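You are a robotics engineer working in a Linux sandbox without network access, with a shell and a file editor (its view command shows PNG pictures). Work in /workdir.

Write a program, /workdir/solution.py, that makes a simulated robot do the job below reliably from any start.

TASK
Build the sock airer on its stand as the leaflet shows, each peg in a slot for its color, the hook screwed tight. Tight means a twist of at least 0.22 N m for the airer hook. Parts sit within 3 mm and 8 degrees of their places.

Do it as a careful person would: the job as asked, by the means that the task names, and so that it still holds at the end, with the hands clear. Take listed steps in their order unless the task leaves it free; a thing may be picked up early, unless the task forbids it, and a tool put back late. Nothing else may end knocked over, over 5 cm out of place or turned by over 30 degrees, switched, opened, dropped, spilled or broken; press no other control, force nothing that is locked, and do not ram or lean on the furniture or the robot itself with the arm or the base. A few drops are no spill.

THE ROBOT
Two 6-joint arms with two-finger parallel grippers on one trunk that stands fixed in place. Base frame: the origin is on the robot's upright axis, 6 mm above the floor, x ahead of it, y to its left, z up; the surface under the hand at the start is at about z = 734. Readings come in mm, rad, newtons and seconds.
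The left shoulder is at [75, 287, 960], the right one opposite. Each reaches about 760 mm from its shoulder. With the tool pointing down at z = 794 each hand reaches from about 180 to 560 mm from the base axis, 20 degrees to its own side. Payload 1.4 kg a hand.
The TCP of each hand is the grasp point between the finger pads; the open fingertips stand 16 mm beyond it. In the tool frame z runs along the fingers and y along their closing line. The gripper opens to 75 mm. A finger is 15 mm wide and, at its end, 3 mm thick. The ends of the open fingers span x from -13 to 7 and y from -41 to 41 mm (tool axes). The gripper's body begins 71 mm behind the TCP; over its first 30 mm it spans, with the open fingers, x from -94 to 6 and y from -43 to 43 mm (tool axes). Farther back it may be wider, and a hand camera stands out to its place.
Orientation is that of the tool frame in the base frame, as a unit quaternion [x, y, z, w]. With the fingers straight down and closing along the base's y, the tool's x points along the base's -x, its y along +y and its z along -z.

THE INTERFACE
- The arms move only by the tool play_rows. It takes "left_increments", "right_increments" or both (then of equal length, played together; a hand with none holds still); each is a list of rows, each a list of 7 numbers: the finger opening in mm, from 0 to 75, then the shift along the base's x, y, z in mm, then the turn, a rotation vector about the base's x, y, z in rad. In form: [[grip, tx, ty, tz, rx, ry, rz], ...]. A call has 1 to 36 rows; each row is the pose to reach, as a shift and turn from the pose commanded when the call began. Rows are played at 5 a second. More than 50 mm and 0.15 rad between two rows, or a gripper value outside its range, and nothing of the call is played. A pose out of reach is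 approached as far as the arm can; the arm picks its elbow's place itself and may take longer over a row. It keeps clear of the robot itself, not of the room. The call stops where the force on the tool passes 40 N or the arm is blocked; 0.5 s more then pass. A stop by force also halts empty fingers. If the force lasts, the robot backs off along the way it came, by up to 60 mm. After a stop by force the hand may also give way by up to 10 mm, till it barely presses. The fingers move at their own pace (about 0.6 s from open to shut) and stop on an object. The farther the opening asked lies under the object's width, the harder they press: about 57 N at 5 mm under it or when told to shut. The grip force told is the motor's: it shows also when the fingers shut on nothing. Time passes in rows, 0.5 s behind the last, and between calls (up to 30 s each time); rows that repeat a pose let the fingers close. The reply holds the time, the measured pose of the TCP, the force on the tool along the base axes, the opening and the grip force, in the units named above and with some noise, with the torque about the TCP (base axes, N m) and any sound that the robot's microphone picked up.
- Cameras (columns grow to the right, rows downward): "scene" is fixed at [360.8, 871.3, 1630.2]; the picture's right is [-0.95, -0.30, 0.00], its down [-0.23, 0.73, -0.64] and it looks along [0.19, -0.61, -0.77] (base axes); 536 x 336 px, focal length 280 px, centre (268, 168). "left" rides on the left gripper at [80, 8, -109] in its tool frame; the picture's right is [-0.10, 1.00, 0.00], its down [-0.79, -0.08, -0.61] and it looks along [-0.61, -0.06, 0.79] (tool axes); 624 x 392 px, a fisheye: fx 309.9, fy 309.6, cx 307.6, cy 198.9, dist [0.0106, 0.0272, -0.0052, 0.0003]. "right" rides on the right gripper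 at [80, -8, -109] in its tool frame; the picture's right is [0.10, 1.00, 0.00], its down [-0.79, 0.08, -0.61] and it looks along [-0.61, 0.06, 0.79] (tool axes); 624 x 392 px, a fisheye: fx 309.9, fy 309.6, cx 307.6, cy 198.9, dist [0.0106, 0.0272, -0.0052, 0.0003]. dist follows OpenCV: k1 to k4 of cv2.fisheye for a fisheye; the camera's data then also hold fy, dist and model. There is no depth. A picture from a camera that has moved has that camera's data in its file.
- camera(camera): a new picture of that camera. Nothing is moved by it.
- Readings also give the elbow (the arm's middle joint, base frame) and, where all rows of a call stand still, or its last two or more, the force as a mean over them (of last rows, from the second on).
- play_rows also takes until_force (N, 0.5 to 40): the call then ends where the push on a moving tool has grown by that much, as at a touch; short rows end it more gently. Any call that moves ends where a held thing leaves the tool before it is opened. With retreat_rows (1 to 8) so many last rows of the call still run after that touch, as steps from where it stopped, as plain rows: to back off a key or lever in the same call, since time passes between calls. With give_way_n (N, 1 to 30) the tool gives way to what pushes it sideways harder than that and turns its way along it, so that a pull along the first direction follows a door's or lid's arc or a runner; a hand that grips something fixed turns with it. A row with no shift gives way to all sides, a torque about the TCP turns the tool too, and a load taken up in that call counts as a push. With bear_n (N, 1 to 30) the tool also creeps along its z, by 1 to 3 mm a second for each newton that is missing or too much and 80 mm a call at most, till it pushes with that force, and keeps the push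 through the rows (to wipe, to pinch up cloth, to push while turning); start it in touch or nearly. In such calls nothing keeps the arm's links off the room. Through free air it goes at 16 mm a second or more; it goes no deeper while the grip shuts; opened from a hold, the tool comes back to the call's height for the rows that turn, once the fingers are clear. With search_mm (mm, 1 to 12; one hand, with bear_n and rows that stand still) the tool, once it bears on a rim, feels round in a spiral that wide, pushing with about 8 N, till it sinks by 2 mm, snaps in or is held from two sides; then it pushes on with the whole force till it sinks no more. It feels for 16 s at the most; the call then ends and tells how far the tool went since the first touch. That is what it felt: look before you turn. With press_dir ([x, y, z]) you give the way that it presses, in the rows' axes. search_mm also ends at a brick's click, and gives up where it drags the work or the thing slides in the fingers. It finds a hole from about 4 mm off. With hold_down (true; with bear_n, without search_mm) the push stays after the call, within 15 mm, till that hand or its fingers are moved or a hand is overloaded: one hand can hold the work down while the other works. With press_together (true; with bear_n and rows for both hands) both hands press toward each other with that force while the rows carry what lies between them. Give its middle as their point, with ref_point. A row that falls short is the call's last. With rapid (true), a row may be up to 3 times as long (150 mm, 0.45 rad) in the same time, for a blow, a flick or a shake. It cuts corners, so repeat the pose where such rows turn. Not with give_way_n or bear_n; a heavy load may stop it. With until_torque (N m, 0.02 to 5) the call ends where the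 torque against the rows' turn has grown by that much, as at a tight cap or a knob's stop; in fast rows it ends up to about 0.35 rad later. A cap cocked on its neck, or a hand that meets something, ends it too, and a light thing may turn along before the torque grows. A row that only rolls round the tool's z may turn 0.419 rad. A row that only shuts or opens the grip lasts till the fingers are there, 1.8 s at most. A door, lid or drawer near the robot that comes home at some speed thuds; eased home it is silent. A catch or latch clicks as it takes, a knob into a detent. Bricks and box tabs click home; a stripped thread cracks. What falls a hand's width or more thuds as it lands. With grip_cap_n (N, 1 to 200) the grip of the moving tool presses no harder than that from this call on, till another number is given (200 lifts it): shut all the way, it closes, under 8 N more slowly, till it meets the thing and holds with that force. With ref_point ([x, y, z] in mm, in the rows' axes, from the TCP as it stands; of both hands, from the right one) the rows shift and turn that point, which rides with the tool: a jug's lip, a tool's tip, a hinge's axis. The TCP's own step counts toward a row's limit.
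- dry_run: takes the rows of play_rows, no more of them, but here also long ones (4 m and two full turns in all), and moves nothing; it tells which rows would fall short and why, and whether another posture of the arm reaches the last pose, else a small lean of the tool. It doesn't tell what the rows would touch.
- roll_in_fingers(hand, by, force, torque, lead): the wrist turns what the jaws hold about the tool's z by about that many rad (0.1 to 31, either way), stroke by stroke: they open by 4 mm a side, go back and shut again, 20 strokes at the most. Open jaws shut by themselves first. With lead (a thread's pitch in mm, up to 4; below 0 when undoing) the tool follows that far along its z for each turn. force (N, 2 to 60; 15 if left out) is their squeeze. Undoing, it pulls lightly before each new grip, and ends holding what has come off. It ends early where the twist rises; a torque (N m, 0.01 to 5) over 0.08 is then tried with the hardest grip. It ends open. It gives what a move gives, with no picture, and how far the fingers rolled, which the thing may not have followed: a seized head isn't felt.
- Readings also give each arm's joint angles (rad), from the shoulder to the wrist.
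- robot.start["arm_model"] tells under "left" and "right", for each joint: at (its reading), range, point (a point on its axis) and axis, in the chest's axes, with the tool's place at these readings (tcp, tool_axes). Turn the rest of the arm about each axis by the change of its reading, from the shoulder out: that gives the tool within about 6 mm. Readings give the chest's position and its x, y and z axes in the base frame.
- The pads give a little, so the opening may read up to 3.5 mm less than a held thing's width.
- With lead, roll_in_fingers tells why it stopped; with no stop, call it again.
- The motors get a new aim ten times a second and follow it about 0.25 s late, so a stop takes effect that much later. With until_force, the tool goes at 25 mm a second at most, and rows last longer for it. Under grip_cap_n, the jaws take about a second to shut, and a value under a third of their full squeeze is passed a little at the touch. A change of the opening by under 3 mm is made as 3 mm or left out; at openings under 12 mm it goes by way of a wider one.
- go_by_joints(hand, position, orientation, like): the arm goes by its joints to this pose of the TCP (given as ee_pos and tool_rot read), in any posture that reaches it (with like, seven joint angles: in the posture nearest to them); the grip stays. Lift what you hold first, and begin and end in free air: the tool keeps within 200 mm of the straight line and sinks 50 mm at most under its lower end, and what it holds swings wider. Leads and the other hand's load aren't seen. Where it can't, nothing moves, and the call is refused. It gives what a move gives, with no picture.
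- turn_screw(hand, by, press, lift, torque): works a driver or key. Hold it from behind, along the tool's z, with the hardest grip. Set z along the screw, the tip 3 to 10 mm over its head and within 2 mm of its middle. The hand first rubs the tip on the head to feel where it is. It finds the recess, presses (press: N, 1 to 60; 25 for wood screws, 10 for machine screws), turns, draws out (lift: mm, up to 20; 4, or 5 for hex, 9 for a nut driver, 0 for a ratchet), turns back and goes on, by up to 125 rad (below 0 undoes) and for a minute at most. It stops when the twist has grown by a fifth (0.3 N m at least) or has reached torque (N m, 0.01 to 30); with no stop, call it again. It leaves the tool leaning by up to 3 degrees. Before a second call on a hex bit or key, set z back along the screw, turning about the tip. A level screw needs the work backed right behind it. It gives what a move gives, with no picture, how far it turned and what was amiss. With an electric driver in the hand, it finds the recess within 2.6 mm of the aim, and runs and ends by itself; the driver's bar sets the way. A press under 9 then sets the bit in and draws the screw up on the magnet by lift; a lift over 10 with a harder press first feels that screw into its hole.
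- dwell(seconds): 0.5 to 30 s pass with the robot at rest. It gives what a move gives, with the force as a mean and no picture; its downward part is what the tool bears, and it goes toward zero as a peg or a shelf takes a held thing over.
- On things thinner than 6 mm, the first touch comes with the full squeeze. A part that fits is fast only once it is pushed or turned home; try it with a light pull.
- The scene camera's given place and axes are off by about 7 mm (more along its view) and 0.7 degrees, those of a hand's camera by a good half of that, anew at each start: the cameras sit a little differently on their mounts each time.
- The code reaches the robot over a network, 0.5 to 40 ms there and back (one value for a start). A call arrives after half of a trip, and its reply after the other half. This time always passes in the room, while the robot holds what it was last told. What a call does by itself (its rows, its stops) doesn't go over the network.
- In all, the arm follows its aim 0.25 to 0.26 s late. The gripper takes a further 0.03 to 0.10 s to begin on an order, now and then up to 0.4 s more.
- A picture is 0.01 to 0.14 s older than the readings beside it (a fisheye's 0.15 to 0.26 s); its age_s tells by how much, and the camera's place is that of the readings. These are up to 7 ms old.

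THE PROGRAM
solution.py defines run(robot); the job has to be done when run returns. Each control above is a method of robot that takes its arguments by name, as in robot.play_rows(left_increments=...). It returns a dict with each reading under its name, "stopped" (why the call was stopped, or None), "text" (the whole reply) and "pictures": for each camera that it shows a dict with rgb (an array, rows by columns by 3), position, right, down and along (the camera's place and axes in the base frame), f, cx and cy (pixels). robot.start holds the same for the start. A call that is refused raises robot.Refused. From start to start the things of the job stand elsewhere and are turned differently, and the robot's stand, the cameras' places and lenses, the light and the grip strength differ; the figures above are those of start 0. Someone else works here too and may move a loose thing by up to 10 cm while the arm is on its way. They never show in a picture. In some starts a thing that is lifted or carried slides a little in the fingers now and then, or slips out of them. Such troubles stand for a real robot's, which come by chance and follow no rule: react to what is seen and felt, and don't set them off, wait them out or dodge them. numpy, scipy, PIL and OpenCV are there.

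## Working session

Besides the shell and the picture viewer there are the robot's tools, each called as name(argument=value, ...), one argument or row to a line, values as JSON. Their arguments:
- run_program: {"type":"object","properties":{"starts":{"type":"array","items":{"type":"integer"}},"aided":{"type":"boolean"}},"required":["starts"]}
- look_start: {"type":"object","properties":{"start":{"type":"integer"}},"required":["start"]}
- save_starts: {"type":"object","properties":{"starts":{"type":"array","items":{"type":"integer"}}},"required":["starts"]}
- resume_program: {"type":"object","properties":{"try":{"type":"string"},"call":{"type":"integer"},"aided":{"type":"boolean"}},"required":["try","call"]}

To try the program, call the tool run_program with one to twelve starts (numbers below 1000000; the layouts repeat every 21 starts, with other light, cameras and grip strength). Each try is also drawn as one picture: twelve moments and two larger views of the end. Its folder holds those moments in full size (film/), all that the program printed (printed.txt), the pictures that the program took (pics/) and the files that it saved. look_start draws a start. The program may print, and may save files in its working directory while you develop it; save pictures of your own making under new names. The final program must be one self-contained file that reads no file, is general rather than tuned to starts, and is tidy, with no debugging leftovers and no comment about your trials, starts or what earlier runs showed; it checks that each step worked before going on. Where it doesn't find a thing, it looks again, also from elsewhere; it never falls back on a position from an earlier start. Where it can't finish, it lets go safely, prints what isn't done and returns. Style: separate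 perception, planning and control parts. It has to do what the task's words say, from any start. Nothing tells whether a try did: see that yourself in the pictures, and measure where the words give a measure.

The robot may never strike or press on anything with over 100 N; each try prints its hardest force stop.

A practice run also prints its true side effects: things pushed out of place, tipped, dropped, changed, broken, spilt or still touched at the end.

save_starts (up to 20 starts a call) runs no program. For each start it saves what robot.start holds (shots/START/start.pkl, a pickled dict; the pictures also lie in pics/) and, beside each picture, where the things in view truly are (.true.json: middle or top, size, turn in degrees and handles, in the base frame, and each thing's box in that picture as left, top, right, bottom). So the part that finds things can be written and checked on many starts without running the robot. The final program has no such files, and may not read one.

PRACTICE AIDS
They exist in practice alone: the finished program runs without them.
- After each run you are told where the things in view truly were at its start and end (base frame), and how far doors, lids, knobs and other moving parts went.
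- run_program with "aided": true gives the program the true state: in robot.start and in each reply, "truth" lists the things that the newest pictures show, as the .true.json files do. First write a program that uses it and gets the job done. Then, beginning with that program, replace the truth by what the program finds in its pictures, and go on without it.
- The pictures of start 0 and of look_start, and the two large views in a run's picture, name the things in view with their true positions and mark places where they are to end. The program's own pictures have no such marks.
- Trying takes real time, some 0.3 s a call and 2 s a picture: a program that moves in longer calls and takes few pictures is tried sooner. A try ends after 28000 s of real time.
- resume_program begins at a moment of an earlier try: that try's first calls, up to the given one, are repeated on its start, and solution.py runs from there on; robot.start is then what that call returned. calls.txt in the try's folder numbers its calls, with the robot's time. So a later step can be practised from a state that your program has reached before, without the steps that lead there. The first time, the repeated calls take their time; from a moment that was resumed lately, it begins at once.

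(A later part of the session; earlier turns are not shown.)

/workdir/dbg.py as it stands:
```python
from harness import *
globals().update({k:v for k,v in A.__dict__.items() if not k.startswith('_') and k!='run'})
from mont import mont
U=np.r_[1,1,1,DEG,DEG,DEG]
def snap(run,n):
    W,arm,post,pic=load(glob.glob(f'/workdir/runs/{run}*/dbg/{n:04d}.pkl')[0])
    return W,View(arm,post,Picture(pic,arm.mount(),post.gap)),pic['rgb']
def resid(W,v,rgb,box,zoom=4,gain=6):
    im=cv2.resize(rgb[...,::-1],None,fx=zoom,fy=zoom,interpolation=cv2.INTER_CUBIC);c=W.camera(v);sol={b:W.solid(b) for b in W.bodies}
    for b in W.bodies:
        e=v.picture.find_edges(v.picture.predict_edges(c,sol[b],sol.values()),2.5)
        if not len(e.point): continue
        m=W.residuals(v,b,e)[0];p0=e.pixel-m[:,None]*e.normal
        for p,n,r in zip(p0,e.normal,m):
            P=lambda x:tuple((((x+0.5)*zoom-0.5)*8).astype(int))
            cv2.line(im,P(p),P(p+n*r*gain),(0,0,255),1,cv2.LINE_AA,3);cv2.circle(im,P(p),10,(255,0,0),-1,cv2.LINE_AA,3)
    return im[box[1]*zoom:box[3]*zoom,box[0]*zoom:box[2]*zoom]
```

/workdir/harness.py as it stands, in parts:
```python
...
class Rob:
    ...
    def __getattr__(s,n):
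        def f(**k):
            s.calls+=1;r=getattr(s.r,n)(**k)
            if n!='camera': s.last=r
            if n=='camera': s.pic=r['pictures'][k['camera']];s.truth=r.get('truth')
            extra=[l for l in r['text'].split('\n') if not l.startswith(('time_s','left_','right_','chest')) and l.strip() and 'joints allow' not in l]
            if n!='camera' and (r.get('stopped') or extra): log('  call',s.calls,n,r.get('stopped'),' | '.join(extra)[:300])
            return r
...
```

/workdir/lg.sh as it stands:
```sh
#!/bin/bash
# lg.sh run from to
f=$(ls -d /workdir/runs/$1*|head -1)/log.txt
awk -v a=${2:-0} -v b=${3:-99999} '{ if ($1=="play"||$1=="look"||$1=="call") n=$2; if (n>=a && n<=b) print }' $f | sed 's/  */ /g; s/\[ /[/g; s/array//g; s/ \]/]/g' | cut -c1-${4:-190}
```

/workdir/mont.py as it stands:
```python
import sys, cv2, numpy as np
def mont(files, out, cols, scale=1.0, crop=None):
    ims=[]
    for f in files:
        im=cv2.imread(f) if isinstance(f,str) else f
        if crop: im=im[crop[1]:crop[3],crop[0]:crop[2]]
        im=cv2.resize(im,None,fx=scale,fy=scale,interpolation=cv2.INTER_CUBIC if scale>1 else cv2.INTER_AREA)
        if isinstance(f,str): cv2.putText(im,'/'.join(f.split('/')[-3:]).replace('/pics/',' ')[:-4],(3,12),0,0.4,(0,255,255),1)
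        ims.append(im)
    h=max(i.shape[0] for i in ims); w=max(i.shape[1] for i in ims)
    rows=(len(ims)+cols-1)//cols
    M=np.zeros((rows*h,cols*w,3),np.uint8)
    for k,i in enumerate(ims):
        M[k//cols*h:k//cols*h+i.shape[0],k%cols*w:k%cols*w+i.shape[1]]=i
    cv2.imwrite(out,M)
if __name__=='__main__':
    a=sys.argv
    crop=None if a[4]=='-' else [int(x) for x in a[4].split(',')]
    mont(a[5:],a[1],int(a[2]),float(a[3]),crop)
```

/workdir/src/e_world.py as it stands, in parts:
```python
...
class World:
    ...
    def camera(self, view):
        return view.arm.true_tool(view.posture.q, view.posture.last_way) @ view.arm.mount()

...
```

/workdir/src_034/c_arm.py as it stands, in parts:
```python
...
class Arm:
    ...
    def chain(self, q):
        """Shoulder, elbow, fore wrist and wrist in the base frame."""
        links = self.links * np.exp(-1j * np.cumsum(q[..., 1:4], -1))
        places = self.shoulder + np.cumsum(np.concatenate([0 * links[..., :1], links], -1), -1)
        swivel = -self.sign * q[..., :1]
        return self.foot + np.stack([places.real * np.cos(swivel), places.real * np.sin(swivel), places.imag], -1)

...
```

```bash
cd /workdir && ./lg.sh 037 61 100 150 | grep -v "truth" | head -50; echo; ./lg.sh 037 1440 1500 170 | grep -v truth | grep -v "play 14[4-7]" | head -50
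```

```text
 look 61 r 0.92 
PRINT 61 Done: looking round
route hook 5.6 [('left', '103', 'w31', ([2.3, -4.2, 7.5]), ([274.7, 384.8, 757.1]), 0.0), ('left', '55', 'w31', ([5.6, -10.3, 16.8]), ([429.8, 166.1, 
 play 63 45 15.6s tool [178.8 -536.8 1023.6] f [0.3 0.1 1.1] tw -0.04/-0.00 F [1.4 -1. 0.7] gap 74.9 
 play 64 28 43.8s tool [514.4 81.1 790.8] f [-0.2 0.2 0.2] tw 0.04/0.03 F [-2.8 2.5 -0.1] gap 42.9 
 look 65 l 0.88 hook:69/0.80/38/0.74 d2.9
 play 66 2 1.1s tool [514. 78.5 772.6] f [-0.1 0.3 -0.2] tw 0.02/0.06 F [-5.7 3.5 0.1] gap 42.9 
 play 67 1 0.7s tool [514.2 78. 772.9] f [-0.1 0.4 -0.2] tw 0.04/-0.01 F [0.6 -0.3 0.4] gap 42.9 
 play 68 1 0.8s tool [512.6 79.1 771.9] f [-0.1 0.5 0.4] tw 0.01/0.01 F [3.3 0.1 0.4] gap 42.9 
 play 69 1 0.7s tool [513.4 79. 774.] f [0.2 0.4 -0.1] tw 0.01/0.01 F [-1.9 2.2 -1.1] gap 42.9 
 play 70 2 1.1s tool [515.1 81.6 762.] f [0. 0.1 0.1] tw 0.01/-0.07 F [4.3 -3. -0.6] gap 42.9 
 look 71 l 0.84 hook:56/0.79/27/0.81 d1.8
 play 72 1 0.9s tool [517.4 80.8 764.5] f [-0.2 0.2 -0.5] tw -0.03/0.02 F [-3.2 1.1 -0.3] gap 42.9 
 play 73 1 0.7s tool [515.8 81.2 761.9] f [-0.2 0.2 -0.3] tw -0.03/-0.02 F [-6.6 3. 0.6] gap 42.9 
 play 74 1 0.7s tool [516. 80.7 761.1] f [-0.3 0.2 -0.5] tw -0.03/0.02 F [-1.2 0.1 0.2] gap 42.9 
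 play 75 1 0.9s tool [513.6 81.8 759.6] f [-0.1 0.1 -0.3] tw -0.05/0.05 F [-6.9 3.4 0.3] gap 42.9 
 play 76 1 0.7s tool [514.6 81.2 760.4] f [-0. 0. -0.7] tw -0.04/0.02 F [-1.6 0.5 0.] gap 42.9 
 play 77 3 1.8s tool [514.8 81. 760.4] f [-0.1 -0. -0.7] tw -0.02/-0.02 F [0.6 -1. 2.2] gap 30.4 
 play 78 4 1.3s tool [515.7 79.1 784.5] f [0.2 0. 1.4] tw -0.03/-0.03 F [1.1 -0.8 -1.] gap 30.4 
 look 79 l 0.87 
 grip True 5.3 px [-1.2 0.1 -1.5 0.4 1.1 -0.4]
 play 80 20 4.8s tool [282.6 385.5 783.4] f [0.2 0.2 -2.1] tw -0.06/-0.01 F [-1.1 0.1 0.7] gap 30.4 
 look 81 l 0.96 
 grip True 1.1 px [-0.3 -0.2 0. 0.2 1.5 -0.3]
 play 82 2 1.1s tool [279.6 384.7 768.1] f [0.6 0.4 -4.2] tw -0.07/0.02 F [-0.3 -0.5 0.1] gap 30.4 
 play 83 1 0.8s tool [279.5 385. 768.1] f [0.6 0.4 -4.4] tw -0.09/-0.02 F [-0.3 0.1 1.] gap 30.4 
 play 84 1 0.7s tool [278.8 385.3 768.] f [0.1 0.1 -1.8] tw -0.00/0.02 F [-0.4 -0.2 0.1] gap 30.4 
 look 85 l 0.95 
 grip True 0.6 px [-0.2 -0. 0.1 0.2 0.6 0.2]
left 8.4 off [-2.3 -2. 7.5 -0.2 0.9 0.2]
 play 86 3 1.3s tool [282.4 386. 784.1] f [0.1 -0. 0.8] tw -0.00/-0.08 F [1.8 0.7 -1.8] gap 30.4 
 play 87 2 1.0s tool [281.8 386.1 782.3] f [0.3 0.3 -2.] tw -0.08/-0.03 F [-0.3 0.3 0.1] gap 30.4 
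 look 88 l 0.95 
 grip True 0.7 px [-0.2 -0.1 0. -0.1 0.9 -0.2]
 play 89 2 1.1s tool [279.8 384. 768.5] f [0.4 0.3 -3.4] tw -0.06/-0.05 F [-0.1 -0.6 2.2] gap 30.4 
 play 90 1 0.7s tool [279.8 384. 768.4] f [0.4 0.3 -3.4] tw -0.06/0.01 F [0.3 -0.6 0.9] gap 30.4 
 play 91 1 0.7s tool [278.2 383.9 767.9] f [0. 0.2 -1.2] tw -0.04/0.01 F [-0.6 0.3 0.1] gap 30.4 
 look 92 l 0.95 
 grip True 0.6 px [-0.1 0. -0. 0.2 0.8 0.]
left 8.9 off [-4.1 -2.1 8.2 -0.2 0.8 0.3]
 play 93 2 1.2s tool [279.9 385.3 783.2] f [0. 0. 1.7] tw 0.00/-0.00 F [0.8 -0.8 -1.2] gap 30.4 
 play 94 2 0.9s tool [281.4 385.8 782.5] f [0.3 0.4 -2.3] tw -0.06/0.03 F [0.8 -0.5 0.2] gap 30.4 
 look 95 l 0.95 
 grip True 0.6 px [-0.1 -0.1 -0. -0. 1. 0.]
 play 96 2 1.2s tool [278.5 384.8 768.7] f [0.3 0.2 -2.6] tw -0.04/-0.01 F [-0.6 -0.1 -0.1] gap 30.4 
 call 97 play_rows None left hand out of reach, approached as far as the arm can: row 1 (row 1: the arm would meet the robot's body; short by 5.0 mm a
 play 97 1 0.7s tool [278.2 384.7 768.7] f [0. 0. 0.] tw 0.00/-0.03 F [-0.1 0.2 0.2] gap 30.4 short
 call 98 play_rows None left hand out of reach, approached as far as the arm can: row 1 (row 1: the arm would meet the robot's body; short by 4.0 mm a
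 play 98 1 0.7s tool [278.2 384.7 768.7] f [0. 0. 0.] tw 0.00/-0.05 F [-0.2 -0.6 1.] gap 30.4 short
 call 99 play_rows None left hand out of reach, approached as far as the arm can: row 1 (row 1: the arm would meet the robot's body; short by 5.0 mm a

 look 1440 r 0.77 
seat [0.3 0.2 0.1 -0.3 -0. 0.]
PRINT 1440 Done: the cover strip
route hook 2.6 [('left', '78', 'w31', ([2.4, -5. , 9.7]), ([429.7, 166.9, 867.9]), 1.5)]
 look 1443 l 0.68 hook:59/0.68/32/0.72 d1.4
 look 1448 l BAD 0.50 hook:60/0.50/33/0.61 d1.2
 look 1454 l 0.00 
 grip True 2.4 px [-1.4 -0. 0.5 -0.5 0.2 -0.]
 look 1456 l 0.81 
 grip True 1.9 px [1.1 -0.1 -2.4 0.6 0.5 -0.2]
 look 1458 l 0.81 
 grip True 0.3 px [0.2 0. -0.3 0.3 -0.3 0.2]
blocked -0.1
 look 1468 l 0.61 stand:34/0.26/22/0.41 d1.4 cover:36/0.44/1/1.00 d0.8
 grip True 16.6 px [-4.7 -0.7 2.1 0.4 20. -1.4]
 call 1470 play_rows stopped in row 8 (left hand): the force on the tool passed its limit at 46 N (the readings are from after the stop); the commanded pose is now the me
 call 1471 play_rows None stops so far: 1, the hardest at 46 N
 call 1472 play_rows stopped in row 5 (left hand): the force on the tool passed its limit at 45 N (the readings are from after the stop); the commanded pose is now the me
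 call 1473 play_rows None stops so far: 2, the hardest at 46 N
 call 1474 play_rows stopped in row 2 (left hand): the force on the tool passed its limit at 45 N (the readings are from after the stop); the commanded pose is now the me
 call 1475 play_rows stopped in row 4 (left hand): the torque grew by the amount asked; the commanded pose is now the measured one stops so far: 3, the hardest at 46 N | 
 call 1476 play_rows None stops so far: 3, the hardest at 46 N
 look 1477 l 0.70 spine:57/0.81/5/0.00 d1.9
 grip True 11.7 px [-5.9 -0. -1.1 -0.4 -1.1 1.4]
left 16.3 off [16.7 -12.5 17.7 28.4 25.5 1.5]
 call 1478 play_rows None stops so far: 3, the hardest at 46 N
 call 1479 play_rows None stops so far: 3, the hardest at 46 N
 call 1480 play_rows None stops so far: 3, the hardest at 46 N
 play 1480 1 0.7s tool [436.2 159.7 884.7] f [-0.1 0.9 -1.] tw 0.21/0.05 F [-0.7 -0.1 0.5] gap 29.6 
 call 1481 play_rows None stops so far: 3, the hardest at 46 N
 play 1481 2 0.9s tool [436.3 159.9 891.2] f [0.5 -0.5 -4.2] tw 0.86/-0.02 F [1.1 -0.6 -0.8] gap 29.6 
 call 1482 play_rows None left hand out of reach, approached as far as the arm can: row 3 (row 3: joint 4 at its end (1 is at the shoulder); short by 4.0 mm and 0.105 rad
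 play 1482 8 1.1s tool [438.1 158.5 891.9] f [0. 0. 0.] tw 0.00/-0.03 F [-1. 0.3 -0.2] gap 29.6 short
PRINT 1482 Trying again: short
 call 1483 play_rows None stops so far: 3, the hardest at 46 N
 play 1483 4 1.4s tool [440.3 157.3 922.7] f [-2. 0.3 3.8] tw -0.70/-0.12 F [0.6 -1.7 -4.7] gap 29.6 
route hook 5.2 [('left', '98', 'w30', ([2. , -6. , -2.6]), ([280.3, 373. , 757.9]), 0.0), ('left', '58', 'w31', ([5.5, -11.2, 16.2]), ([429.7, 166.9, 867.9]), 0.8)]
 call 1484 play_rows stopped in row 7 (left hand): the force on the tool passed its limit at 45 N (the readings are from after the stop); the commanded pose is now the me
 play 1484 32 8.6s tool [453.2 155.6 913.1] f [0. 0. 0.] tw 0.00/-0.43 F [-1.5 -3.3 -5.1] gap 29.6 stopped in row 7 (left hand): the force on the tool passed its limit at
PRINT 1484 Trying again: stopped in row 7 (left hand): the force on the tool passed its limit at 45 N (the readings are from after the stop); the commanded pose is now th
 call 1485 play_rows None stops so far: 4, the hardest at 46 N
 play 1485 4 1.4s tool [455.4 151. 923.6] f [-5.2 1.3 4.3] tw -1.20/-0.45 F [-1.2 -1.8 -16.1] gap 29.6 
route hook 5.2 [('left', '98', 'w30', ([2. , -6. , -2.6]), ([280.3, 373. , 757.9]), 0.0), ('left', '58', 'w31', ([5.5, -11.2, 16.2]), ([429.7, 166.9, 867.9]), 0.8)]
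 call 1486 play_rows stopped in row 8 (left hand): the force on the tool passed its limit at 42 N (the readings are from after the stop); the commanded pose is now the me
 play 1486 27 8.6s tool [468.7 145.8 881.] f [0. 0. 0.] tw 0.00/0.02 F [-0.3 0.2 0.7] gap 29.6 stopped in row 8 (left hand): the force on the tool passed its limit at 42 
PRINT 1486 Trying again: stopped in row 8 (left hand): the force on the tool passed its limit at 42 N (the readings are from after the stop); the commanded pose is now th
 call 1487 play_rows None stops so far: 5, the hardest at 46 N
 play 1487 4 1.4s tool [471.3 153.7 923.] f [6.3 -2.8 -6.1] tw 0.82/0.04 F [0.3 -0.4 0.2] gap 29.6 
route hook 5.2 [('left', '98', 'w30', ([2. , -6. , -2.6]), ([280.3, 373. , 757.9]), 0.0), ('left', '58', 'w31', ([5.5, -11.2, 16.2]), ([429.7, 166.9, 867.9]), 0.8)]
 call 1488 play_rows None stops so far: 5, the hardest at 46 N
```

```bash
cd /workdir && sed -i "s/and 'joints allow' not in l\]/and 'joints allow' not in l and not l.startswith('stops so far')]/" harness.py; ./lg.sh 037 1455 1477 130 | grep  "play 1"; grep -h "out of reach" runs/0[23]*/log.txt | sed 's/row [0-9]*//g; s/[0-9.]* mm.*//; s/.*arm can//' | sort | uniq -c | sort -rn | head -8; cat > t47.py <<'EOF'
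from dbg import *
import sys
run=sys.argv[1];d=glob.glob(f'runs/{run}*')[0]
mont([f'{d}/dbg/%04d.jpg'%int(n) for n in sys.argv[2:]],'v/m.png',2 if len(sys.argv)<7 else 3,0.6 if len(sys.argv)<7 else 0.42)
for n in sys.argv[2:]:
    W,v,rgb=snap(run,int(n));print(n,np.degrees(v.posture.q),v.arm.chain(v.posture.q)[1:].round().tolist(),W.camera(v)[:3,3])
EOF
python3 t47.py 037 85 1458 1468 1477
```

```text
 play 1455 35 8.0s tool [425.3 165.1 907.2] f [0.1 -0.5 0.9] tw 0.22/0.01 F [-1.1 1.2 0.3] gap 30.2 
 play 1457 2 1.2s tool [426.7 166.7 891.1] f [-0.3 -0.4 0.4] tw 0.39/0.01 F [-1. 0.7 0.7] gap 30.2 
 play 1459 1 1.0s tool [426.7 165.3 886.8] f [0.1 -0.5 0.9] tw 0.37/-0.00 F [0.1 -0.3 1.3] gap 30.2 
 play 1460 1 0.8s tool [426.4 165.3 884.1] f [-0.3 -0.9 1.3] tw 0.47/0.02 F [0.9 -0.1 -0.1] gap 30.2 
 play 1461 1 0.7s tool [426.9 165. 882.2] f [0.3 -0.5 0.6] tw 0.45/0.02 F [2.6 -1.8 -1.4] gap 30.2 
 play 1462 1 0.7s tool [427.1 164.8 880.5] f [-0.7 -1. 0.6] tw 0.52/-0.05 F [-0.1 -1.1 2.4] gap 30.2 
 play 1463 1 0.7s tool [427. 164.8 878.] f [0.1 -0.4 0.1] tw 0.42/0.05 F [-0.2 -0.9 0.9] gap 30.2 
 play 1464 1 0.8s tool [427.1 164.6 878.1] f [0.3 -0.5 0.1] tw 0.45/0.05 F [0.4 1.6 1.7] gap 30.2 
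 play 1465 1 0.7s tool [427. 164.3 877.8] f [-0.1 -0.7 0.1] tw 0.45/-0.00 F [-0.1 -2.7 2.] gap 30.2 
 play 1466 1 0.7s tool [427.1 164.5 877.6] f [0.6 -0.4 -0.1] tw 0.35/0.10 F [-1.4 1. 2.7] gap 29.9 
 play 1467 1 0.7s tool [427.5 165.4 877.5] f [2. -0.4 -1.6] tw 0.47/0.06 F [-1.4 -0.3 5.9] gap 29.9 
 play 1469 1 6.3s tool [428.7 165.3 877.6] f [0.2 0.1 -3.8] tw 0.45/-0.06 F [2. -0.9 2.4] gap 29.9 
 play 1470 16 2.1s tool [432.1 163.2 876.4] f [0. 0. 0.] tw 0.00/0.14 F [-1.2 1.8 1.] gap 32.8 stopped in row 8 (left hand): the f
 play 1471 1 0.7s tool [432.6 162.8 876.] f [-0.3 0. -2.8] tw 0.13/0.48 F [-3. 3.1 9.7] gap 32.8 
 play 1472 5 1.8s tool [437.5 159.3 884.8] f [0. 0. 0.] tw 0.00/-0.03 F [-0.2 -0.3 1.6] gap 29.6 stopped in row 5 (left hand): the
 play 1473 6 1.7s tool [441.1 154.3 879.2] f [1.4 -0.5 -3.6] tw -1.85/0.46 F [-8.1 5.2 34.] gap 29.4 
 play 1474 2 0.9s tool [439.8 154.6 887.2] f [0. 0. 0.] tw 0.00/-0.08 F [1.4 -0.8 0.1] gap 29.6 stopped in row 2 (left hand): the 
 play 1475 45 1.5s tool [441.2 149.9 885.3] f [0. 0. 0.] tw 0.00/0.09 F [0.4 -1.1 -3.4] gap 29.6 {'until_torque': 0.2} stopped in 
 play 1476 1 0.8s tool [441.3 150.3 884.4] f [-0. -0.2 -2.9] tw 0.13/0.01 F [-1.4 0.3 3.3] gap 29.6 
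   1013 :  (: the arm would meet the robot's body; short by 
      2 :  (: joint 4 at its end (1 is at the shoulder); short by 
85 [-21.3  13.3 144.4  10.7  88.8 -10. ] [[135.0, 329.0, 1217.0], [273.0, 383.0, 1013.0], [287.0, 389.0, 940.0]] [178.8 369.7 870. ]
1458 [ 43.   17.4 138.4 -29.9 161.5  35.6] [[132.0, 232.0, 1212.0], [246.0, 127.0, 1013.0], [289.0, 86.0, 969.0]] [312.9 102.6 832. ]
1468 [ 43.3  21.3 139.4 -36.2 162.8  35.6] [[144.0, 220.0, 1206.0], [244.0, 126.0, 995.0], [289.0, 84.0, 953.0]] [316.1  99.6 816. ]
1477 [ 46.1  41.8 133.6 -89.4 166.2 -40. ] [[196.0, 159.0, 1157.0], [251.0, 102.0, 917.0], [302.0, 48.0, 923.0]] [311.8 140.  820.9]
```

View /workdir/v/m.png

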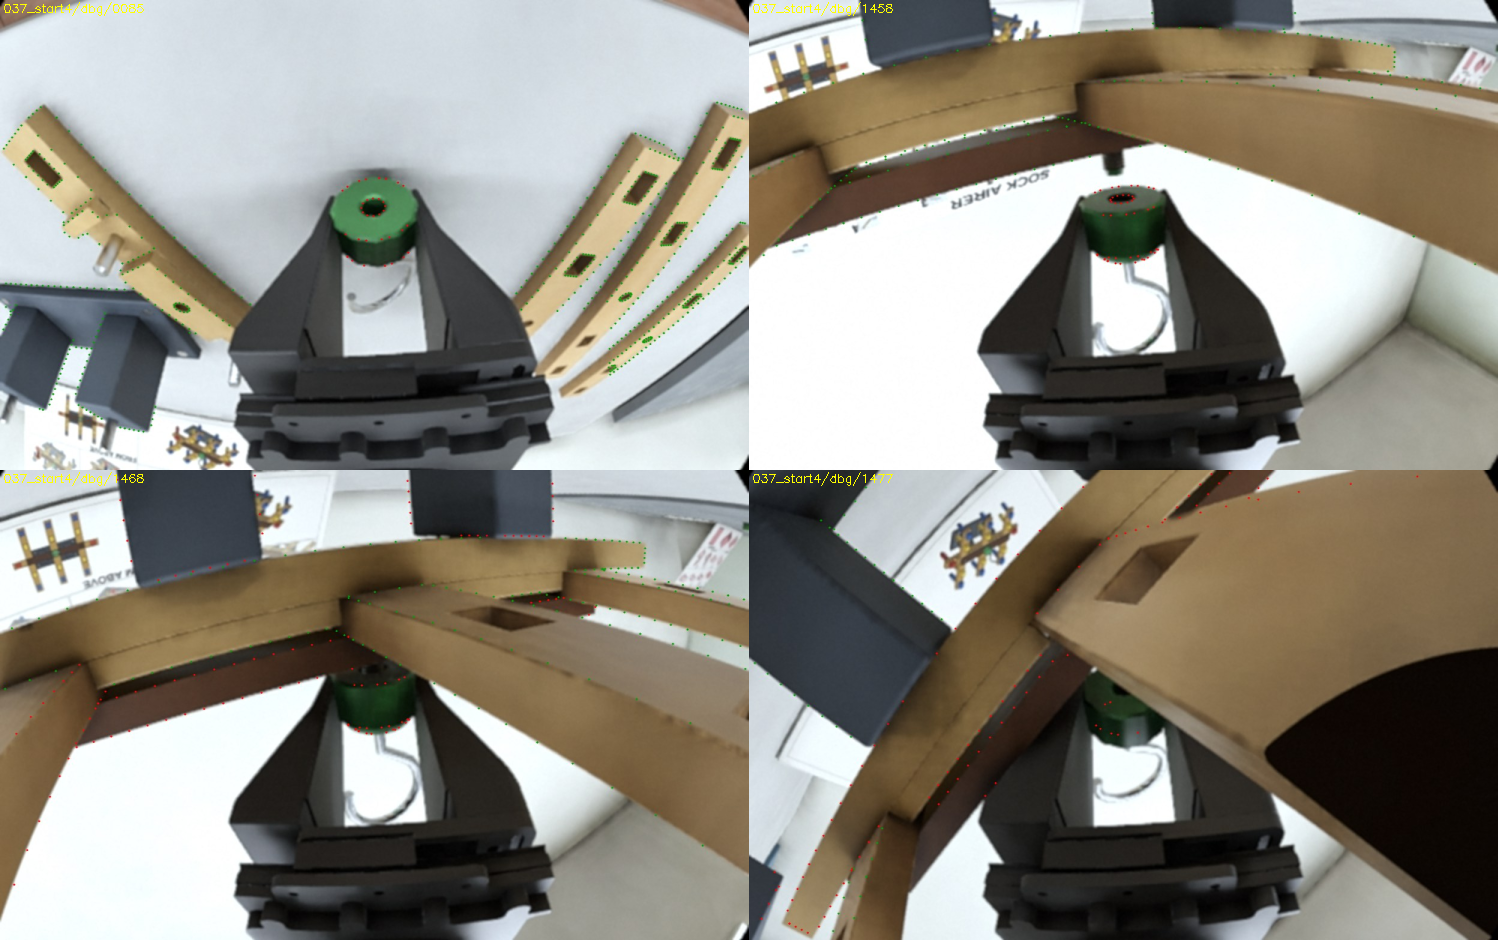

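```bash
cd /workdir && wc -l src/*.py && cat src/a_geometry.py src/b_shapes.py src/c_arm.py
```

```text
    98 src/a_geometry.py
   168 src/b_shapes.py
   192 src/c_arm.py
   186 src/d_pictures.py
   326 src/e_world.py
   262 src/f_detect.py
   120 src/g_space.py
   240 src/h_grasps.py
   178 src/j_control.py
   323 src/k_scout.py
   239 src/l_worker.py
   293 src/m_builder.py
  2625 total
import contextlib
import functools
import itertools
import math
from dataclasses import dataclass, field

import cv2
import numpy as np
from scipy.spatial import ConvexHull
from scipy.spatial.transform import Rotation

# =============================================================================
# Geometry. Lengths are in mm, angles in rad; a pose is a 4 x 4 matrix.
# =============================================================================

DEG = math.pi / 180
X, Y, Z = np.eye(3)
DOWN = np.diag([-1.0, 1.0, -1.0])
UPRIGHT = 0.8  # the cosine of the tilt up to which a part counts as upright


def unit(v):
    v = np.asarray(v, float)
    return v / (np.linalg.norm(v, axis=-1, keepdims=True) + 1e-12)


def skew(v):
    return np.array([[0, -v[2], v[1]], [v[2], 0, -v[0]], [-v[1], v[0], 0]])


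def rot(w):
    """Rotation matrix of a rotation vector."""
    angle = math.sqrt(w[0] * w[0] + w[1] * w[1] + w[2] * w[2])
    if angle < 1e-9:
        return np.eye(3)
    k = skew(w) / angle
    return np.eye(3) + math.sin(angle) * k + (1 - math.cos(angle)) * (k @ k)


def rotvec(r):
    return Rotation.from_matrix(r).as_rotvec()


def pose(p=(0, 0, 0), r=None):
    t = np.eye(4)
    t[:3, 3] = p
    if r is not None:
        t[:3, :3] = r
    return t


def poses(positions, rotations):
    t = np.zeros(np.broadcast_shapes(np.shape(positions)[:-1], np.shape(rotations)[:-2]) + (4, 4))
    t[..., :3, 3], t[..., :3, :3], t[..., 3, 3] = positions, rotations, 1
    return t


def flat_pose(p, yaw):
    return pose(p, rot(Z * yaw))


def inv(t):
    return pose(-t[:3, :3].T @ t[:3, 3], t[:3, :3].T)


def apply(t, points):
    return np.asarray(points, float) @ t[:3, :3].T + t[:3, 3]


def shifted(t, d):
    return poses(t[..., :3, 3] + d, t[..., :3, :3])


def nudged(t, d):
    """The pose shifted by d[:3] and turned by d[3:] about its own origin, in world axes."""
    turn = rot(d[3:]) if d.ndim == 1 else Rotation.from_rotvec(d[:, 3:]).as_matrix()
    return poses(t[..., :3, 3] + d[..., :3], turn @ t[..., :3, :3])


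def difference(a, b):
    """The nudge that takes pose b to pose a."""
    return np.r_[a[:3, 3] - b[:3, 3], rotvec(a[:3, :3] @ b[:3, :3].T)]


def yaw_of(t):
    return math.atan2(t[1, 0], t[0, 0])


def wrap(angle, period=2 * math.pi):
    return (angle + period / 2) % period - period / 2


def norm(v):
    return float(np.linalg.norm(v))


def grid(*axes):
    return np.array(list(itertools.product(*axes)), float).T
# =============================================================================
# The kit. Sizes are those of a kit of scale 1; the scale is measured at run time.
# =============================================================================

TABLE, WOOD, BROWN, DARK, STEEL, YELLOW, BLUE, RED, GREEN = range(9)


def corners(lo, hi):
    return np.array(list(itertools.product(*zip(lo, hi))), float)


def ring(radius, z, sides=12):
    a = np.arange(sides) * 2 * math.pi / sides
    return np.c_[radius * np.cos(a), radius * np.sin(a), np.full(sides, z)]


class Shape:
    """Convex pieces for hiding and collisions, and edge samples for fitting pictures.

    An edge sample is a row: point, tangent, the two face normals, rounding radius (-1: a hole's rim), material.
    """

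    def __init__(self):
        self.pieces, self.planes, self.material, self.edges = [], [], [], []

    def solid(self, points, material):
        hull = ConvexHull(points)
        self.pieces.append(hull.points)
        self.planes.append(np.unique(hull.equations.round(6) + 0.0, axis=0))
        self.material.append(material)
        return hull

    def edge(self, a, b, face_a, face_b, material, radius=0.0, spacing=4.0):
        a, b = np.array(a, float), np.array(b, float)
        count = int(max(1, min(40, round(norm(b - a) / spacing))))
        inset = radius * (np.array(face_a) + face_b)
        for t in (np.arange(count) + 1) / (count + 1):
            self.edges.append([*(a + t * (b - a) - inset), *unit(b - a), *face_a, *face_b, radius, material])

    def outline(self, points, material, radius=0.0, spacing=4.0):
        hull = ConvexHull(points)
        normals = hull.equations[:, :3]
        for i, (triangle, neighbours) in enumerate(zip(hull.simplices, hull.neighbors)):
            for k, j in enumerate(neighbours):
                if i < j and normals[i] @ normals[j] < 0.9995:
                    a, b = hull.points[np.delete(triangle, k)]
                    trim = radius * unit(b - a)
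                    self.edge(a + trim, b - trim, normals[i], normals[j], material, radius, spacing)

    def add(self, points, material, radius=0.0, spacing=4.0):
        self.solid(points, material)
        self.outline(points, material, radius, spacing)

    def slotted_strip(self, length, height, slots):
        half, side, (sx, sy) = length / 2, STRIP_WIDTH / 2, np.array(SLOT) / 2
        self.outline(corners((-half, -side, 0), (half, side, height)), WOOD)
        cuts = [-half] + [x + d for x in slots for d in (-sx, sx)] + [half]
        for a, b in zip(cuts[::2], cuts[1::2]):
            self.solid(corners((a, -sy, 0), (b, sy, height)), WOOD)
        for s in (-1, 1):
            self.solid(corners((-half, s * sy, 0), (half, s * side, height)), WOOD)
            for x in slots:
                self.edge((x - sx, s * sy, height), (x + sx, s * sy, height), Z, -s * Y, WOOD, spacing=3.5)
                self.edge((x + s * sx, -sy, height), (x + s * sx, sy, height), Z, -s * X, WOOD, spacing=2.5)

    def hole(self, x, z, radius, material, up=1):
        for out in ring(1, 0):
            self.edges.append([*(radius * out + (x, 0, z)), -out[1], out[0], 0, *(up * Z), *-out, -1.0, material])

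    def pin(self, x, bottom, top):
        self.solid(corners((x - PIN_RADIUS, -PIN_RADIUS, bottom), (x + PIN_RADIUS, PIN_RADIUS, top)), STEEL)

    def boxes(self):
        return [(piece.min(0), piece.max(0)) for piece in self.pieces]

    def done(self, *bounds):
        """Bounds are the few boxes that the arms keep clear of."""
        most = max(map(len, self.planes))
        self.planes = np.array([p[np.arange(most) % len(p)] for p in self.planes])
        self.low, self.high = np.vstack(self.pieces).min(0), np.vstack(self.pieces).max(0)
        self.bounds = np.array(bounds or [(self.low, self.high)], float)
        self.material, self.edges = np.array(self.material), np.array(self.edges, float).reshape(-1, 14)
        return self


STRIP_WIDTH, SLOT, PIN_RADIUS = 28.0, (18.0, 12.2), 4.0
BAR_LENGTH, BAR_HEIGHT, INNER_SLOT, OUTER_SLOT = 270.0, 12.0, 60.0, 115.0
SPINE_LENGTH, SPINE_HEIGHT, SPINE_BLOCKS, END_SLOT, NOTCH_PITCH, NOTCH_WIDTH = 336.0, 14.0, 22.0, 148.0, 100.0, 29.4
SIDE_PIN_TOP, STUD_TOP = 36.0, 47.0
COVER_LENGTH, COVER_HEIGHT = 228.0, 10.0
POST_PITCH, POST_TOP, POST_PIN_TOP = 50.0, 75.0, 97.0
RACK_SIZE, RACK_PITCH = (216.0, 200.0, 66.0), (54.0, 50.0)
RACK_PEGS = ((YELLOW, BLUE, YELLOW, BLUE), (BLUE, RED, BLUE, YELLOW), (YELLOW, BLUE, YELLOW, BLUE), (None, None, RED, YELLOW))
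CAP, PEG_NECK, PEG_REACH = (22.0, 16.0, 14.0), 13.7, 61.0
KNOB_RADIUS, KNOB_HEIGHT, KNOB_TOP, WIRE_RADIUS = 15.15, 15.9, 20.7, 2.0
WIRE = np.array([(0, 0, 22), (0, 0, 33)] + [(16 * math.cos(a), 0, 55 + 16 * math.sin(a)) for a in np.linspace(-35, 190, 8) * DEG])


def make_bar():
    shape = Shape()
    shape.slotted_strip(BAR_LENGTH, BAR_HEIGHT, (-OUTER_SLOT, -INNER_SLOT, INNER_SLOT, OUTER_SLOT))
    shape.hole(0, BAR_HEIGHT, 4.5, WOOD)
    return shape.done()


def make_spine():
    shape, side = Shape(), STRIP_WIDTH / 2
    shape.slotted_strip(SPINE_LENGTH, SPINE_HEIGHT, (-END_SLOT, END_SLOT))
    for s in (-1, 1):
        for a, b in ((NOTCH_WIDTH / 2, NOTCH_PITCH - NOTCH_WIDTH / 2), (NOTCH_PITCH + NOTCH_WIDTH / 2, 124)):
            shape.add(corners((s * a, -side, SPINE_HEIGHT), (s * b, side, SPINE_BLOCKS)), WOOD, spacing=6)
        shape.hole(s * POST_PITCH, SPINE_BLOCKS, 4.4, WOOD)
        shape.pin(s * NOTCH_PITCH, SPINE_HEIGHT, SIDE_PIN_TOP)
    shape.pin(0, SPINE_HEIGHT, STUD_TOP)
    return shape.done(((-SPINE_LENGTH / 2, -side, 0), (SPINE_LENGTH / 2, side, SPINE_HEIGHT)),
                      *[box for box in shape.boxes() if box[0][2] == SPINE_HEIGHT])


def make_cover():
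    shape = Shape()
    shape.add(corners((-COVER_LENGTH / 2, -STRIP_WIDTH / 2, 0), (COVER_LENGTH / 2, STRIP_WIDTH / 2, COVER_HEIGHT)), BROWN)
    for x in (-NOTCH_PITCH, 0, NOTCH_PITCH):
        shape.hole(x, COVER_HEIGHT, 4.5, BROWN)
    return shape.done()


def make_stand():
    shape = Shape()
    shape.add(corners((-85, -40, 0), (85, 40, 10)), DARK, 1.0, 7)
    for x in (-POST_PITCH, POST_PITCH):
        shape.add(corners((x - 15, -25, 0), (x + 15, 25, POST_TOP)), DARK, 1.0, 5)
        shape.pin(x, POST_TOP, POST_PIN_TOP)
    return shape.done(*shape.boxes())


def make_rack():
    shape, (x, y, z) = Shape(), np.array(RACK_SIZE) * (0.5, 0.5, 1)
    shape.add(corners((-x, -y, z - 10), (x, y, z)), DARK, spacing=10)
    for s in (-1, 1):
        shape.add(corners((s * x, -y, 0), (s * (x - 8), y, z - 10)), DARK, spacing=14)
    return shape.done()


def make_peg(colour):
    """Its origin is under the cap, where it rests on a slot."""
    shape, (x, y, z) = Shape(), np.array(CAP) * (0.5, 0.5, 1)
    shape.add(corners((-x, -y, 0), (x, y, z)), colour, 2.0, 3.5)
    shape.add(corners((-8.4, -5.6, -PEG_NECK), (8.4, 5.6, 0)), colour)
    for profile in (((8, PEG_NECK), (6.2, 32)), ((6.2, 32), (7.3, 38), (7.3, 51), (3.4, PEG_REACH))):
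        shape.add([(a * half, b * 5, -depth) for half, depth in profile for a in (-1, 1) for b in (-1, 1)], colour)
    return shape.done(shape.boxes()[0], ((-8, -5, -PEG_REACH), (8, 5, 0)))


def make_hook():
    """Its origin is in the knob's open face; the loop lies in the x-z plane."""
    shape = Shape()
    shape.add(np.r_[ring(KNOB_RADIUS, 0), ring(KNOB_RADIUS, KNOB_HEIGHT), ring(10.7, KNOB_TOP)], GREEN, spacing=3.5)
    shape.hole(0, 0, 4.2, GREEN, up=-1)
    blob = WIRE_RADIUS * np.r_[np.eye(3), -np.eye(3)]
    for a, b in zip(WIRE[:-1], WIRE[1:]):
        shape.solid(np.r_[a + blob, b + blob], STEEL)
    return shape.done(((-12.5, -12.5, 0), (12.5, 12.5, KNOB_TOP)), (WIRE.min(0) - WIRE_RADIUS, WIRE.max(0) + WIRE_RADIUS))


BAR, SPINE, COVER, STAND, RACK, HOOK = make_bar(), make_spine(), make_cover(), make_stand(), make_rack(), make_hook()
PEGS = {colour: make_peg(colour) for colour in (YELLOW, BLUE, RED)}
RACK_SLOTS = [(np.array([(i - 1.5) * RACK_PITCH[0], (j - 1.5) * RACK_PITCH[1], RACK_SIZE[2]]), colour)
              for j, row in enumerate(RACK_PEGS) for i, colour in enumerate(row) if colour]
# =============================================================================
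# The arm: kinematics as read, and the errors that lie between reading and truth.
# =============================================================================

HANDS = ('left', 'right')
MOVING_JOINTS = [0, 1, 3, 4, 5, 6]
ELBOW_MIN = 0.33
STIFFNESS = np.array([80.0, 80.0, 80.0, 10.0, 10.0, 10.0])  # N m per rad that the command leads by
FRICTION_LEAD = np.array([3.5, 10.0, 8.0, 6.0, 6.0, 3.5]) * 1e-3

# The error terms of one arm, and how large each may be before anything has been seen. The offsets turn the tool
# more than they shift it: the joints make up for them, but for SHIFT and TRIM and by MOST_TRIM at the most.
# DRIFT is what the other terms leave unexplained.
BASE, OFFSET, SAG, PLAY, BACKLASH, MOUNT, DRIFT, TRIM, SHIFT = (slice(a, a + 6) for a in range(0, 54, 6))
ERROR_SIGMA = np.r_[[1.5, 1.5, 1.5], np.array([0.5, 1.0, 1.0]) * DEG,
                    np.array([0.7, 0.7, 0.7, 3.5, 2.5, 2.5]) * DEG,
                    np.array([0, 0.08, 0.15, 0.4, 0.4, 0.3]) * DEG,
                    np.array([0, 0, 0, 0.1, 0.12, 0.08]) * DEG,
                    np.array([0.15, 0.04, 0.04, 0.04, 0.05, 0.05]) * DEG,
                    [3.5, 3.5, 3.5], np.array([0.4, 0.4, 0.4]) * DEG,
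                    [0.8, 0.8, 0.8], np.array([0.13, 0.13, 0.13]) * DEG,
                    np.full(6, 0.6 * DEG), [4.5, 4.5, 4]]
MOST_TRIM = 0.15


def turns(axis, angles):
    """Rotation matrices about one of the coordinate axes."""
    r = np.zeros(np.shape(angles) + (3, 3))
    i, j = (axis + 1) % 3, (axis + 2) % 3
    r[..., axis, axis] = 1
    r[..., i, i] = r[..., j, j] = np.cos(angles)
    r[..., j, i] = np.sin(angles)
    r[..., i, j] = -r[..., j, i]
    return r


class Arm:
    """A swivel, three pitch joints in one plane, a wrist yaw and a roll. The right arm mirrors the left.

    Places in the arm's plane are complex numbers: reach + 1j * height.
    """

    def __init__(self, start, side):
        model = start['arm_model'][side]
        self.side = side
        self.sign = 1 if side == 'left' else -1
        mirror = np.array([1, self.sign, 1])
        self.mirror = np.outer(np.r_[mirror, 1], np.r_[mirror, 1])
        at, axes, points, limits = (np.array(model[k])[MOVING_JOINTS] for k in ('at', 'axis', 'point', 'range'))
        points = points + start['chest position']
        self.low, self.high = limits.T.copy()
        self.low[2] = ELBOW_MIN
        wrist = points[4] + axes[4] * ((points[5] - points[4]) @ axes[4])
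        self.to_wrist = np.array(model['tool_axes']) @ (wrist - model['tcp'] - start['chest position']) * mirror
        self.foot = points[0] * (1, 1, 0)
        radial = np.array([math.cos(at[0]), -self.sign * math.sin(at[0]), 0])
        chain = np.array([complex((p - self.foot) @ radial, p[2]) for p in (*points[1:4], wrist)])
        self.shoulder = chain[0]
        self.links = np.diff(chain) * np.exp(1j * np.cumsum(at[1:4]))
        self.errors = np.zeros(len(ERROR_SIGMA))
        self.camera_mount = None
        self.levers = 1000 * self.jacobian(self.ik(pose(self.foot + (380, 0, 830), DOWN)))[:3].T

    def chain(self, q):
        """Shoulder, elbow, fore wrist and wrist in the base frame."""
        links = self.links * np.exp(-1j * np.cumsum(q[..., 1:4], -1))
        places = self.shoulder + np.cumsum(np.concatenate([0 * links[..., :1], links], -1), -1)
        swivel = -self.sign * q[..., :1]
        return self.foot + np.stack([places.real * np.cos(swivel), places.real * np.sin(swivel), places.imag], -1)

    def fk(self, q):
        q = np.asarray(q, float)
        t = np.zeros(q.shape[:-1] + (4, 4))
        t[..., :3, :3] = (turns(2, -q[..., 0]) @ turns(1, q[..., 1:4].sum(-1) - math.pi)
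                          @ turns(0, q[..., 4] - math.pi / 2) @ turns(2, q[..., 5]) @ DOWN)
        t[..., :3, 3] = self.chain(q)[..., 3, :] * (1, self.sign, 1) - t[..., :3, :3] @ self.to_wrist
        t[..., 3, 3] = 1
        return t * self.mirror

    def ik(self, t):
        """Joint angles for tool poses. Beyond reach the elbow's angle falls under its limit."""
        t = t * self.mirror
        r = t[..., :3, :3]
        wrist = t[..., :3, 3] + r @ self.to_wrist - self.foot * (1, self.sign, 1)
        swivel = np.arctan2(wrist[..., 1], wrist[..., 0])
        r = turns(2, -swivel) @ r
        pitch = math.pi - np.arctan2(r[..., 0, 2], -r[..., 2, 2])
        lean = np.arcsin(np.clip(r[..., 1, 2], -1, 1))
        r = turns(0, -lean) @ turns(1, math.pi - pitch) @ r @ DOWN
        span = np.hypot(wrist[..., 0], wrist[..., 1]) + 1j * wrist[..., 2] - self.shoulder - self.links[2] * np.exp(-1j * pitch)
        a, b = np.abs(self.links[:2])
        cosine = (np.abs(span) ** 2 - a * a - b * b) / (2 * a * b)
        elbow = np.arccos(np.clip(cosine, -1, 1)) + np.angle(self.links[1] / self.links[0]) - np.maximum(cosine - 1, 0)
        shoulder = np.angle((self.links[0] + self.links[1] * np.exp(-1j * elbow)) / span)
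        return np.stack([-swivel, shoulder, elbow, pitch - shoulder - elbow, lean + math.pi / 2,
                         np.arctan2(r[..., 1, 0], r[..., 0, 0])], -1)

    def jacobian(self, q):
        """The tool's shift in m and turn in rad for each rad of each joint."""
        t = self.fk(q + np.r_[np.zeros((1, 6)), 1e-5 * np.eye(6)])
        spin = t[1:, :3, :3] @ t[0, :3, :3].T
        return np.c_[(t[1:, :3, 3] - t[0, :3, 3]) / 1000, spin[:, 2, 1], spin[:, 0, 2], spin[:, 1, 0]].T * 1e5

    def lead_for(self, q, force, twist=0.0):
        """By how much the command has to lead for the tool to exert a force, and a twist about the upright."""
        return self.jacobian(q).T @ np.r_[force, 0, 0, twist] / STIFFNESS

    def loads(self, q):
        """Roughly what gravity loads each joint with, in N m."""
        shoulder, elbow, fore, wrist = np.moveaxis(self.chain(q), -2, 0)
        t = self.fk(q)
        hand = t[..., :3, 3] + t[..., :3, :3] @ (-35, 0, -90)
        frame = turns(2, -self.sign * q[..., 0])
        yaw_axis = self.sign * (frame @ turns(1, q[..., 1:4].sum(-1) - math.pi))[..., 0]

        def moment(axis, point, masses):
            lever = sum(mass * (place - point) for mass, place in masses)
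            return 9.81e-3 * (lever[..., 0] * axis[..., 1] - lever[..., 1] * axis[..., 0])

        masses = [(1.4, (shoulder + elbow) / 2), (1.0, (elbow + fore) / 2), (0.4, fore), (0.4, wrist), (0.8, hand)]
        return np.stack([0 * q[..., 0], moment(frame[..., 1], shoulder, masses), moment(frame[..., 1], elbow, masses[1:]),
                         moment(frame[..., 1], fore, masses[3:]), moment(yaw_axis, wrist, masses[4:]),
                         moment(-self.sign * t[..., :3, 2], wrist, masses[4:])], -1)

    def joint_errors(self, q, last_way, errors):
        t, loads = self.fk(q), self.loads(q)
        shift = errors[..., SHIFT] - errors[..., OFFSET] @ self.levers
        trim = errors[..., TRIM] + 1000 * (self.ik(shifted(t, shift / 1000)) - self.ik(t))
        trim /= np.maximum(1, np.abs(trim).max(-1, keepdims=True) / MOST_TRIM)
        return (trim + errors[..., OFFSET] + errors[..., SAG] * loads + errors[..., PLAY] * np.tanh(loads / 0.05)
                - errors[..., BACKLASH] * last_way)

    def base_error(self, errors):
        centre = self.foot + Z * self.shoulder.imag
        return nudged(pose(centre), errors[..., BASE]) @ pose(-centre)

    def true_tool(self, q, last_way=0, errors=None):
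        """Where the tool truly is when the joints read q."""
        errors = self.errors if errors is None else errors
        q = np.asarray(q, float)
        return nudged(self.base_error(errors) @ self.fk(q + self.joint_errors(q, last_way, errors)), errors[..., DRIFT])

    def readings_for(self, t):
        """What the joints read when the tool truly is at t."""
        true = self.ik(inv(self.base_error(self.errors)) @ nudged(t, -self.errors[DRIFT]))
        q = true - self.errors[OFFSET]
        near = self.slack(q) > -0.25
        for _ in range(3):
            q[near] = true[near] - self.joint_errors(np.clip(q[near], self.low, self.high), 0, self.errors)
        return q

    def slack(self, q):
        """How far the joints stay inside their ranges."""
        return np.minimum(q - self.low, self.high - q).min(-1)

    def mount(self, errors=None):
        """The camera's pose in the tool frame."""
        return nudged(self.camera_mount, (self.errors if errors is None else errors)[..., MOUNT])

    def joints_from(self, reply):
        """The joint readings, sharpened by the reading of the TCP."""
        q = np.array(reply[self.side + '_joint angles'])[MOVING_JOINTS]
        jacobian = 1000 * self.jacobian(q)[:3]
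        miss = reply[self.side + '_ee_pos'] - self.fk(q)[:3, 3]
        return q + jacobian.T @ np.linalg.solve(jacobian @ jacobian.T + 1e5 * np.eye(3), miss)


# The gripper in the tool frame. A finger's outline as the camera sees it: x, y beyond the pad, z.
FINGER_OUTLINE = np.array([(-84, 3.5, -66), (-33, 0.7, -18), (-6, 0, 14), (5.5, 0, 15.3), (6.8, 2.4, 13.5),
                           (7.3, 6.6, -14), (7, 22, -50), (7, 25.5, -66)])
FULL_GAP = 75.0


def finger_outline(side, gap, steps=6):
    along = np.linspace(0, len(FINGER_OUTLINE) - 1, steps * (len(FINGER_OUTLINE) - 1) + 1)
    points = np.stack([np.interp(along, range(len(FINGER_OUTLINE)), column) for column in FINGER_OUTLINE.T], 1)
    return (points + Y * gap / 2) * (1, side, 1)


@functools.lru_cache(64)
def gripper_balls(gap, sign=0):
    """Balls (x, y, z, radius) that stand for the gripper's fingers and body, and for the camera of the arm with this sign."""
    balls = []
    for z in (14, 10, 5, 0, -6, -13, -21, -30, -40, -52, -66):
        front, back = np.interp(z, (-66, -18, 14), (-82, -31, -4.5)), np.interp(z, (-66, 0, 14), (0, 5, 4))
        radius = np.interp(z, (-66, -50, -14, 14), (14, 12, 3.8, 1.5))
        for x in np.linspace(front, back, 2 + int((back - front) / (radius + 3))):
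            balls += [(x, side * (gap / 2 + radius), z, radius) for side in (-1, 1)]
    balls += [(x, y, -84, 16) for x in (-82, -63, -44, -25, -6) for y in (-36, -18, 0, 18, 36)]
    balls += [(-44, 0, -122, 40), (-44, 0, -170, 42), (86, 9 * sign, -117, 21)]
    balls += [(x, sign * (x + 44) / 14, -120, 7) for x in range(0, 65, 9)]
    return np.array(balls)
```

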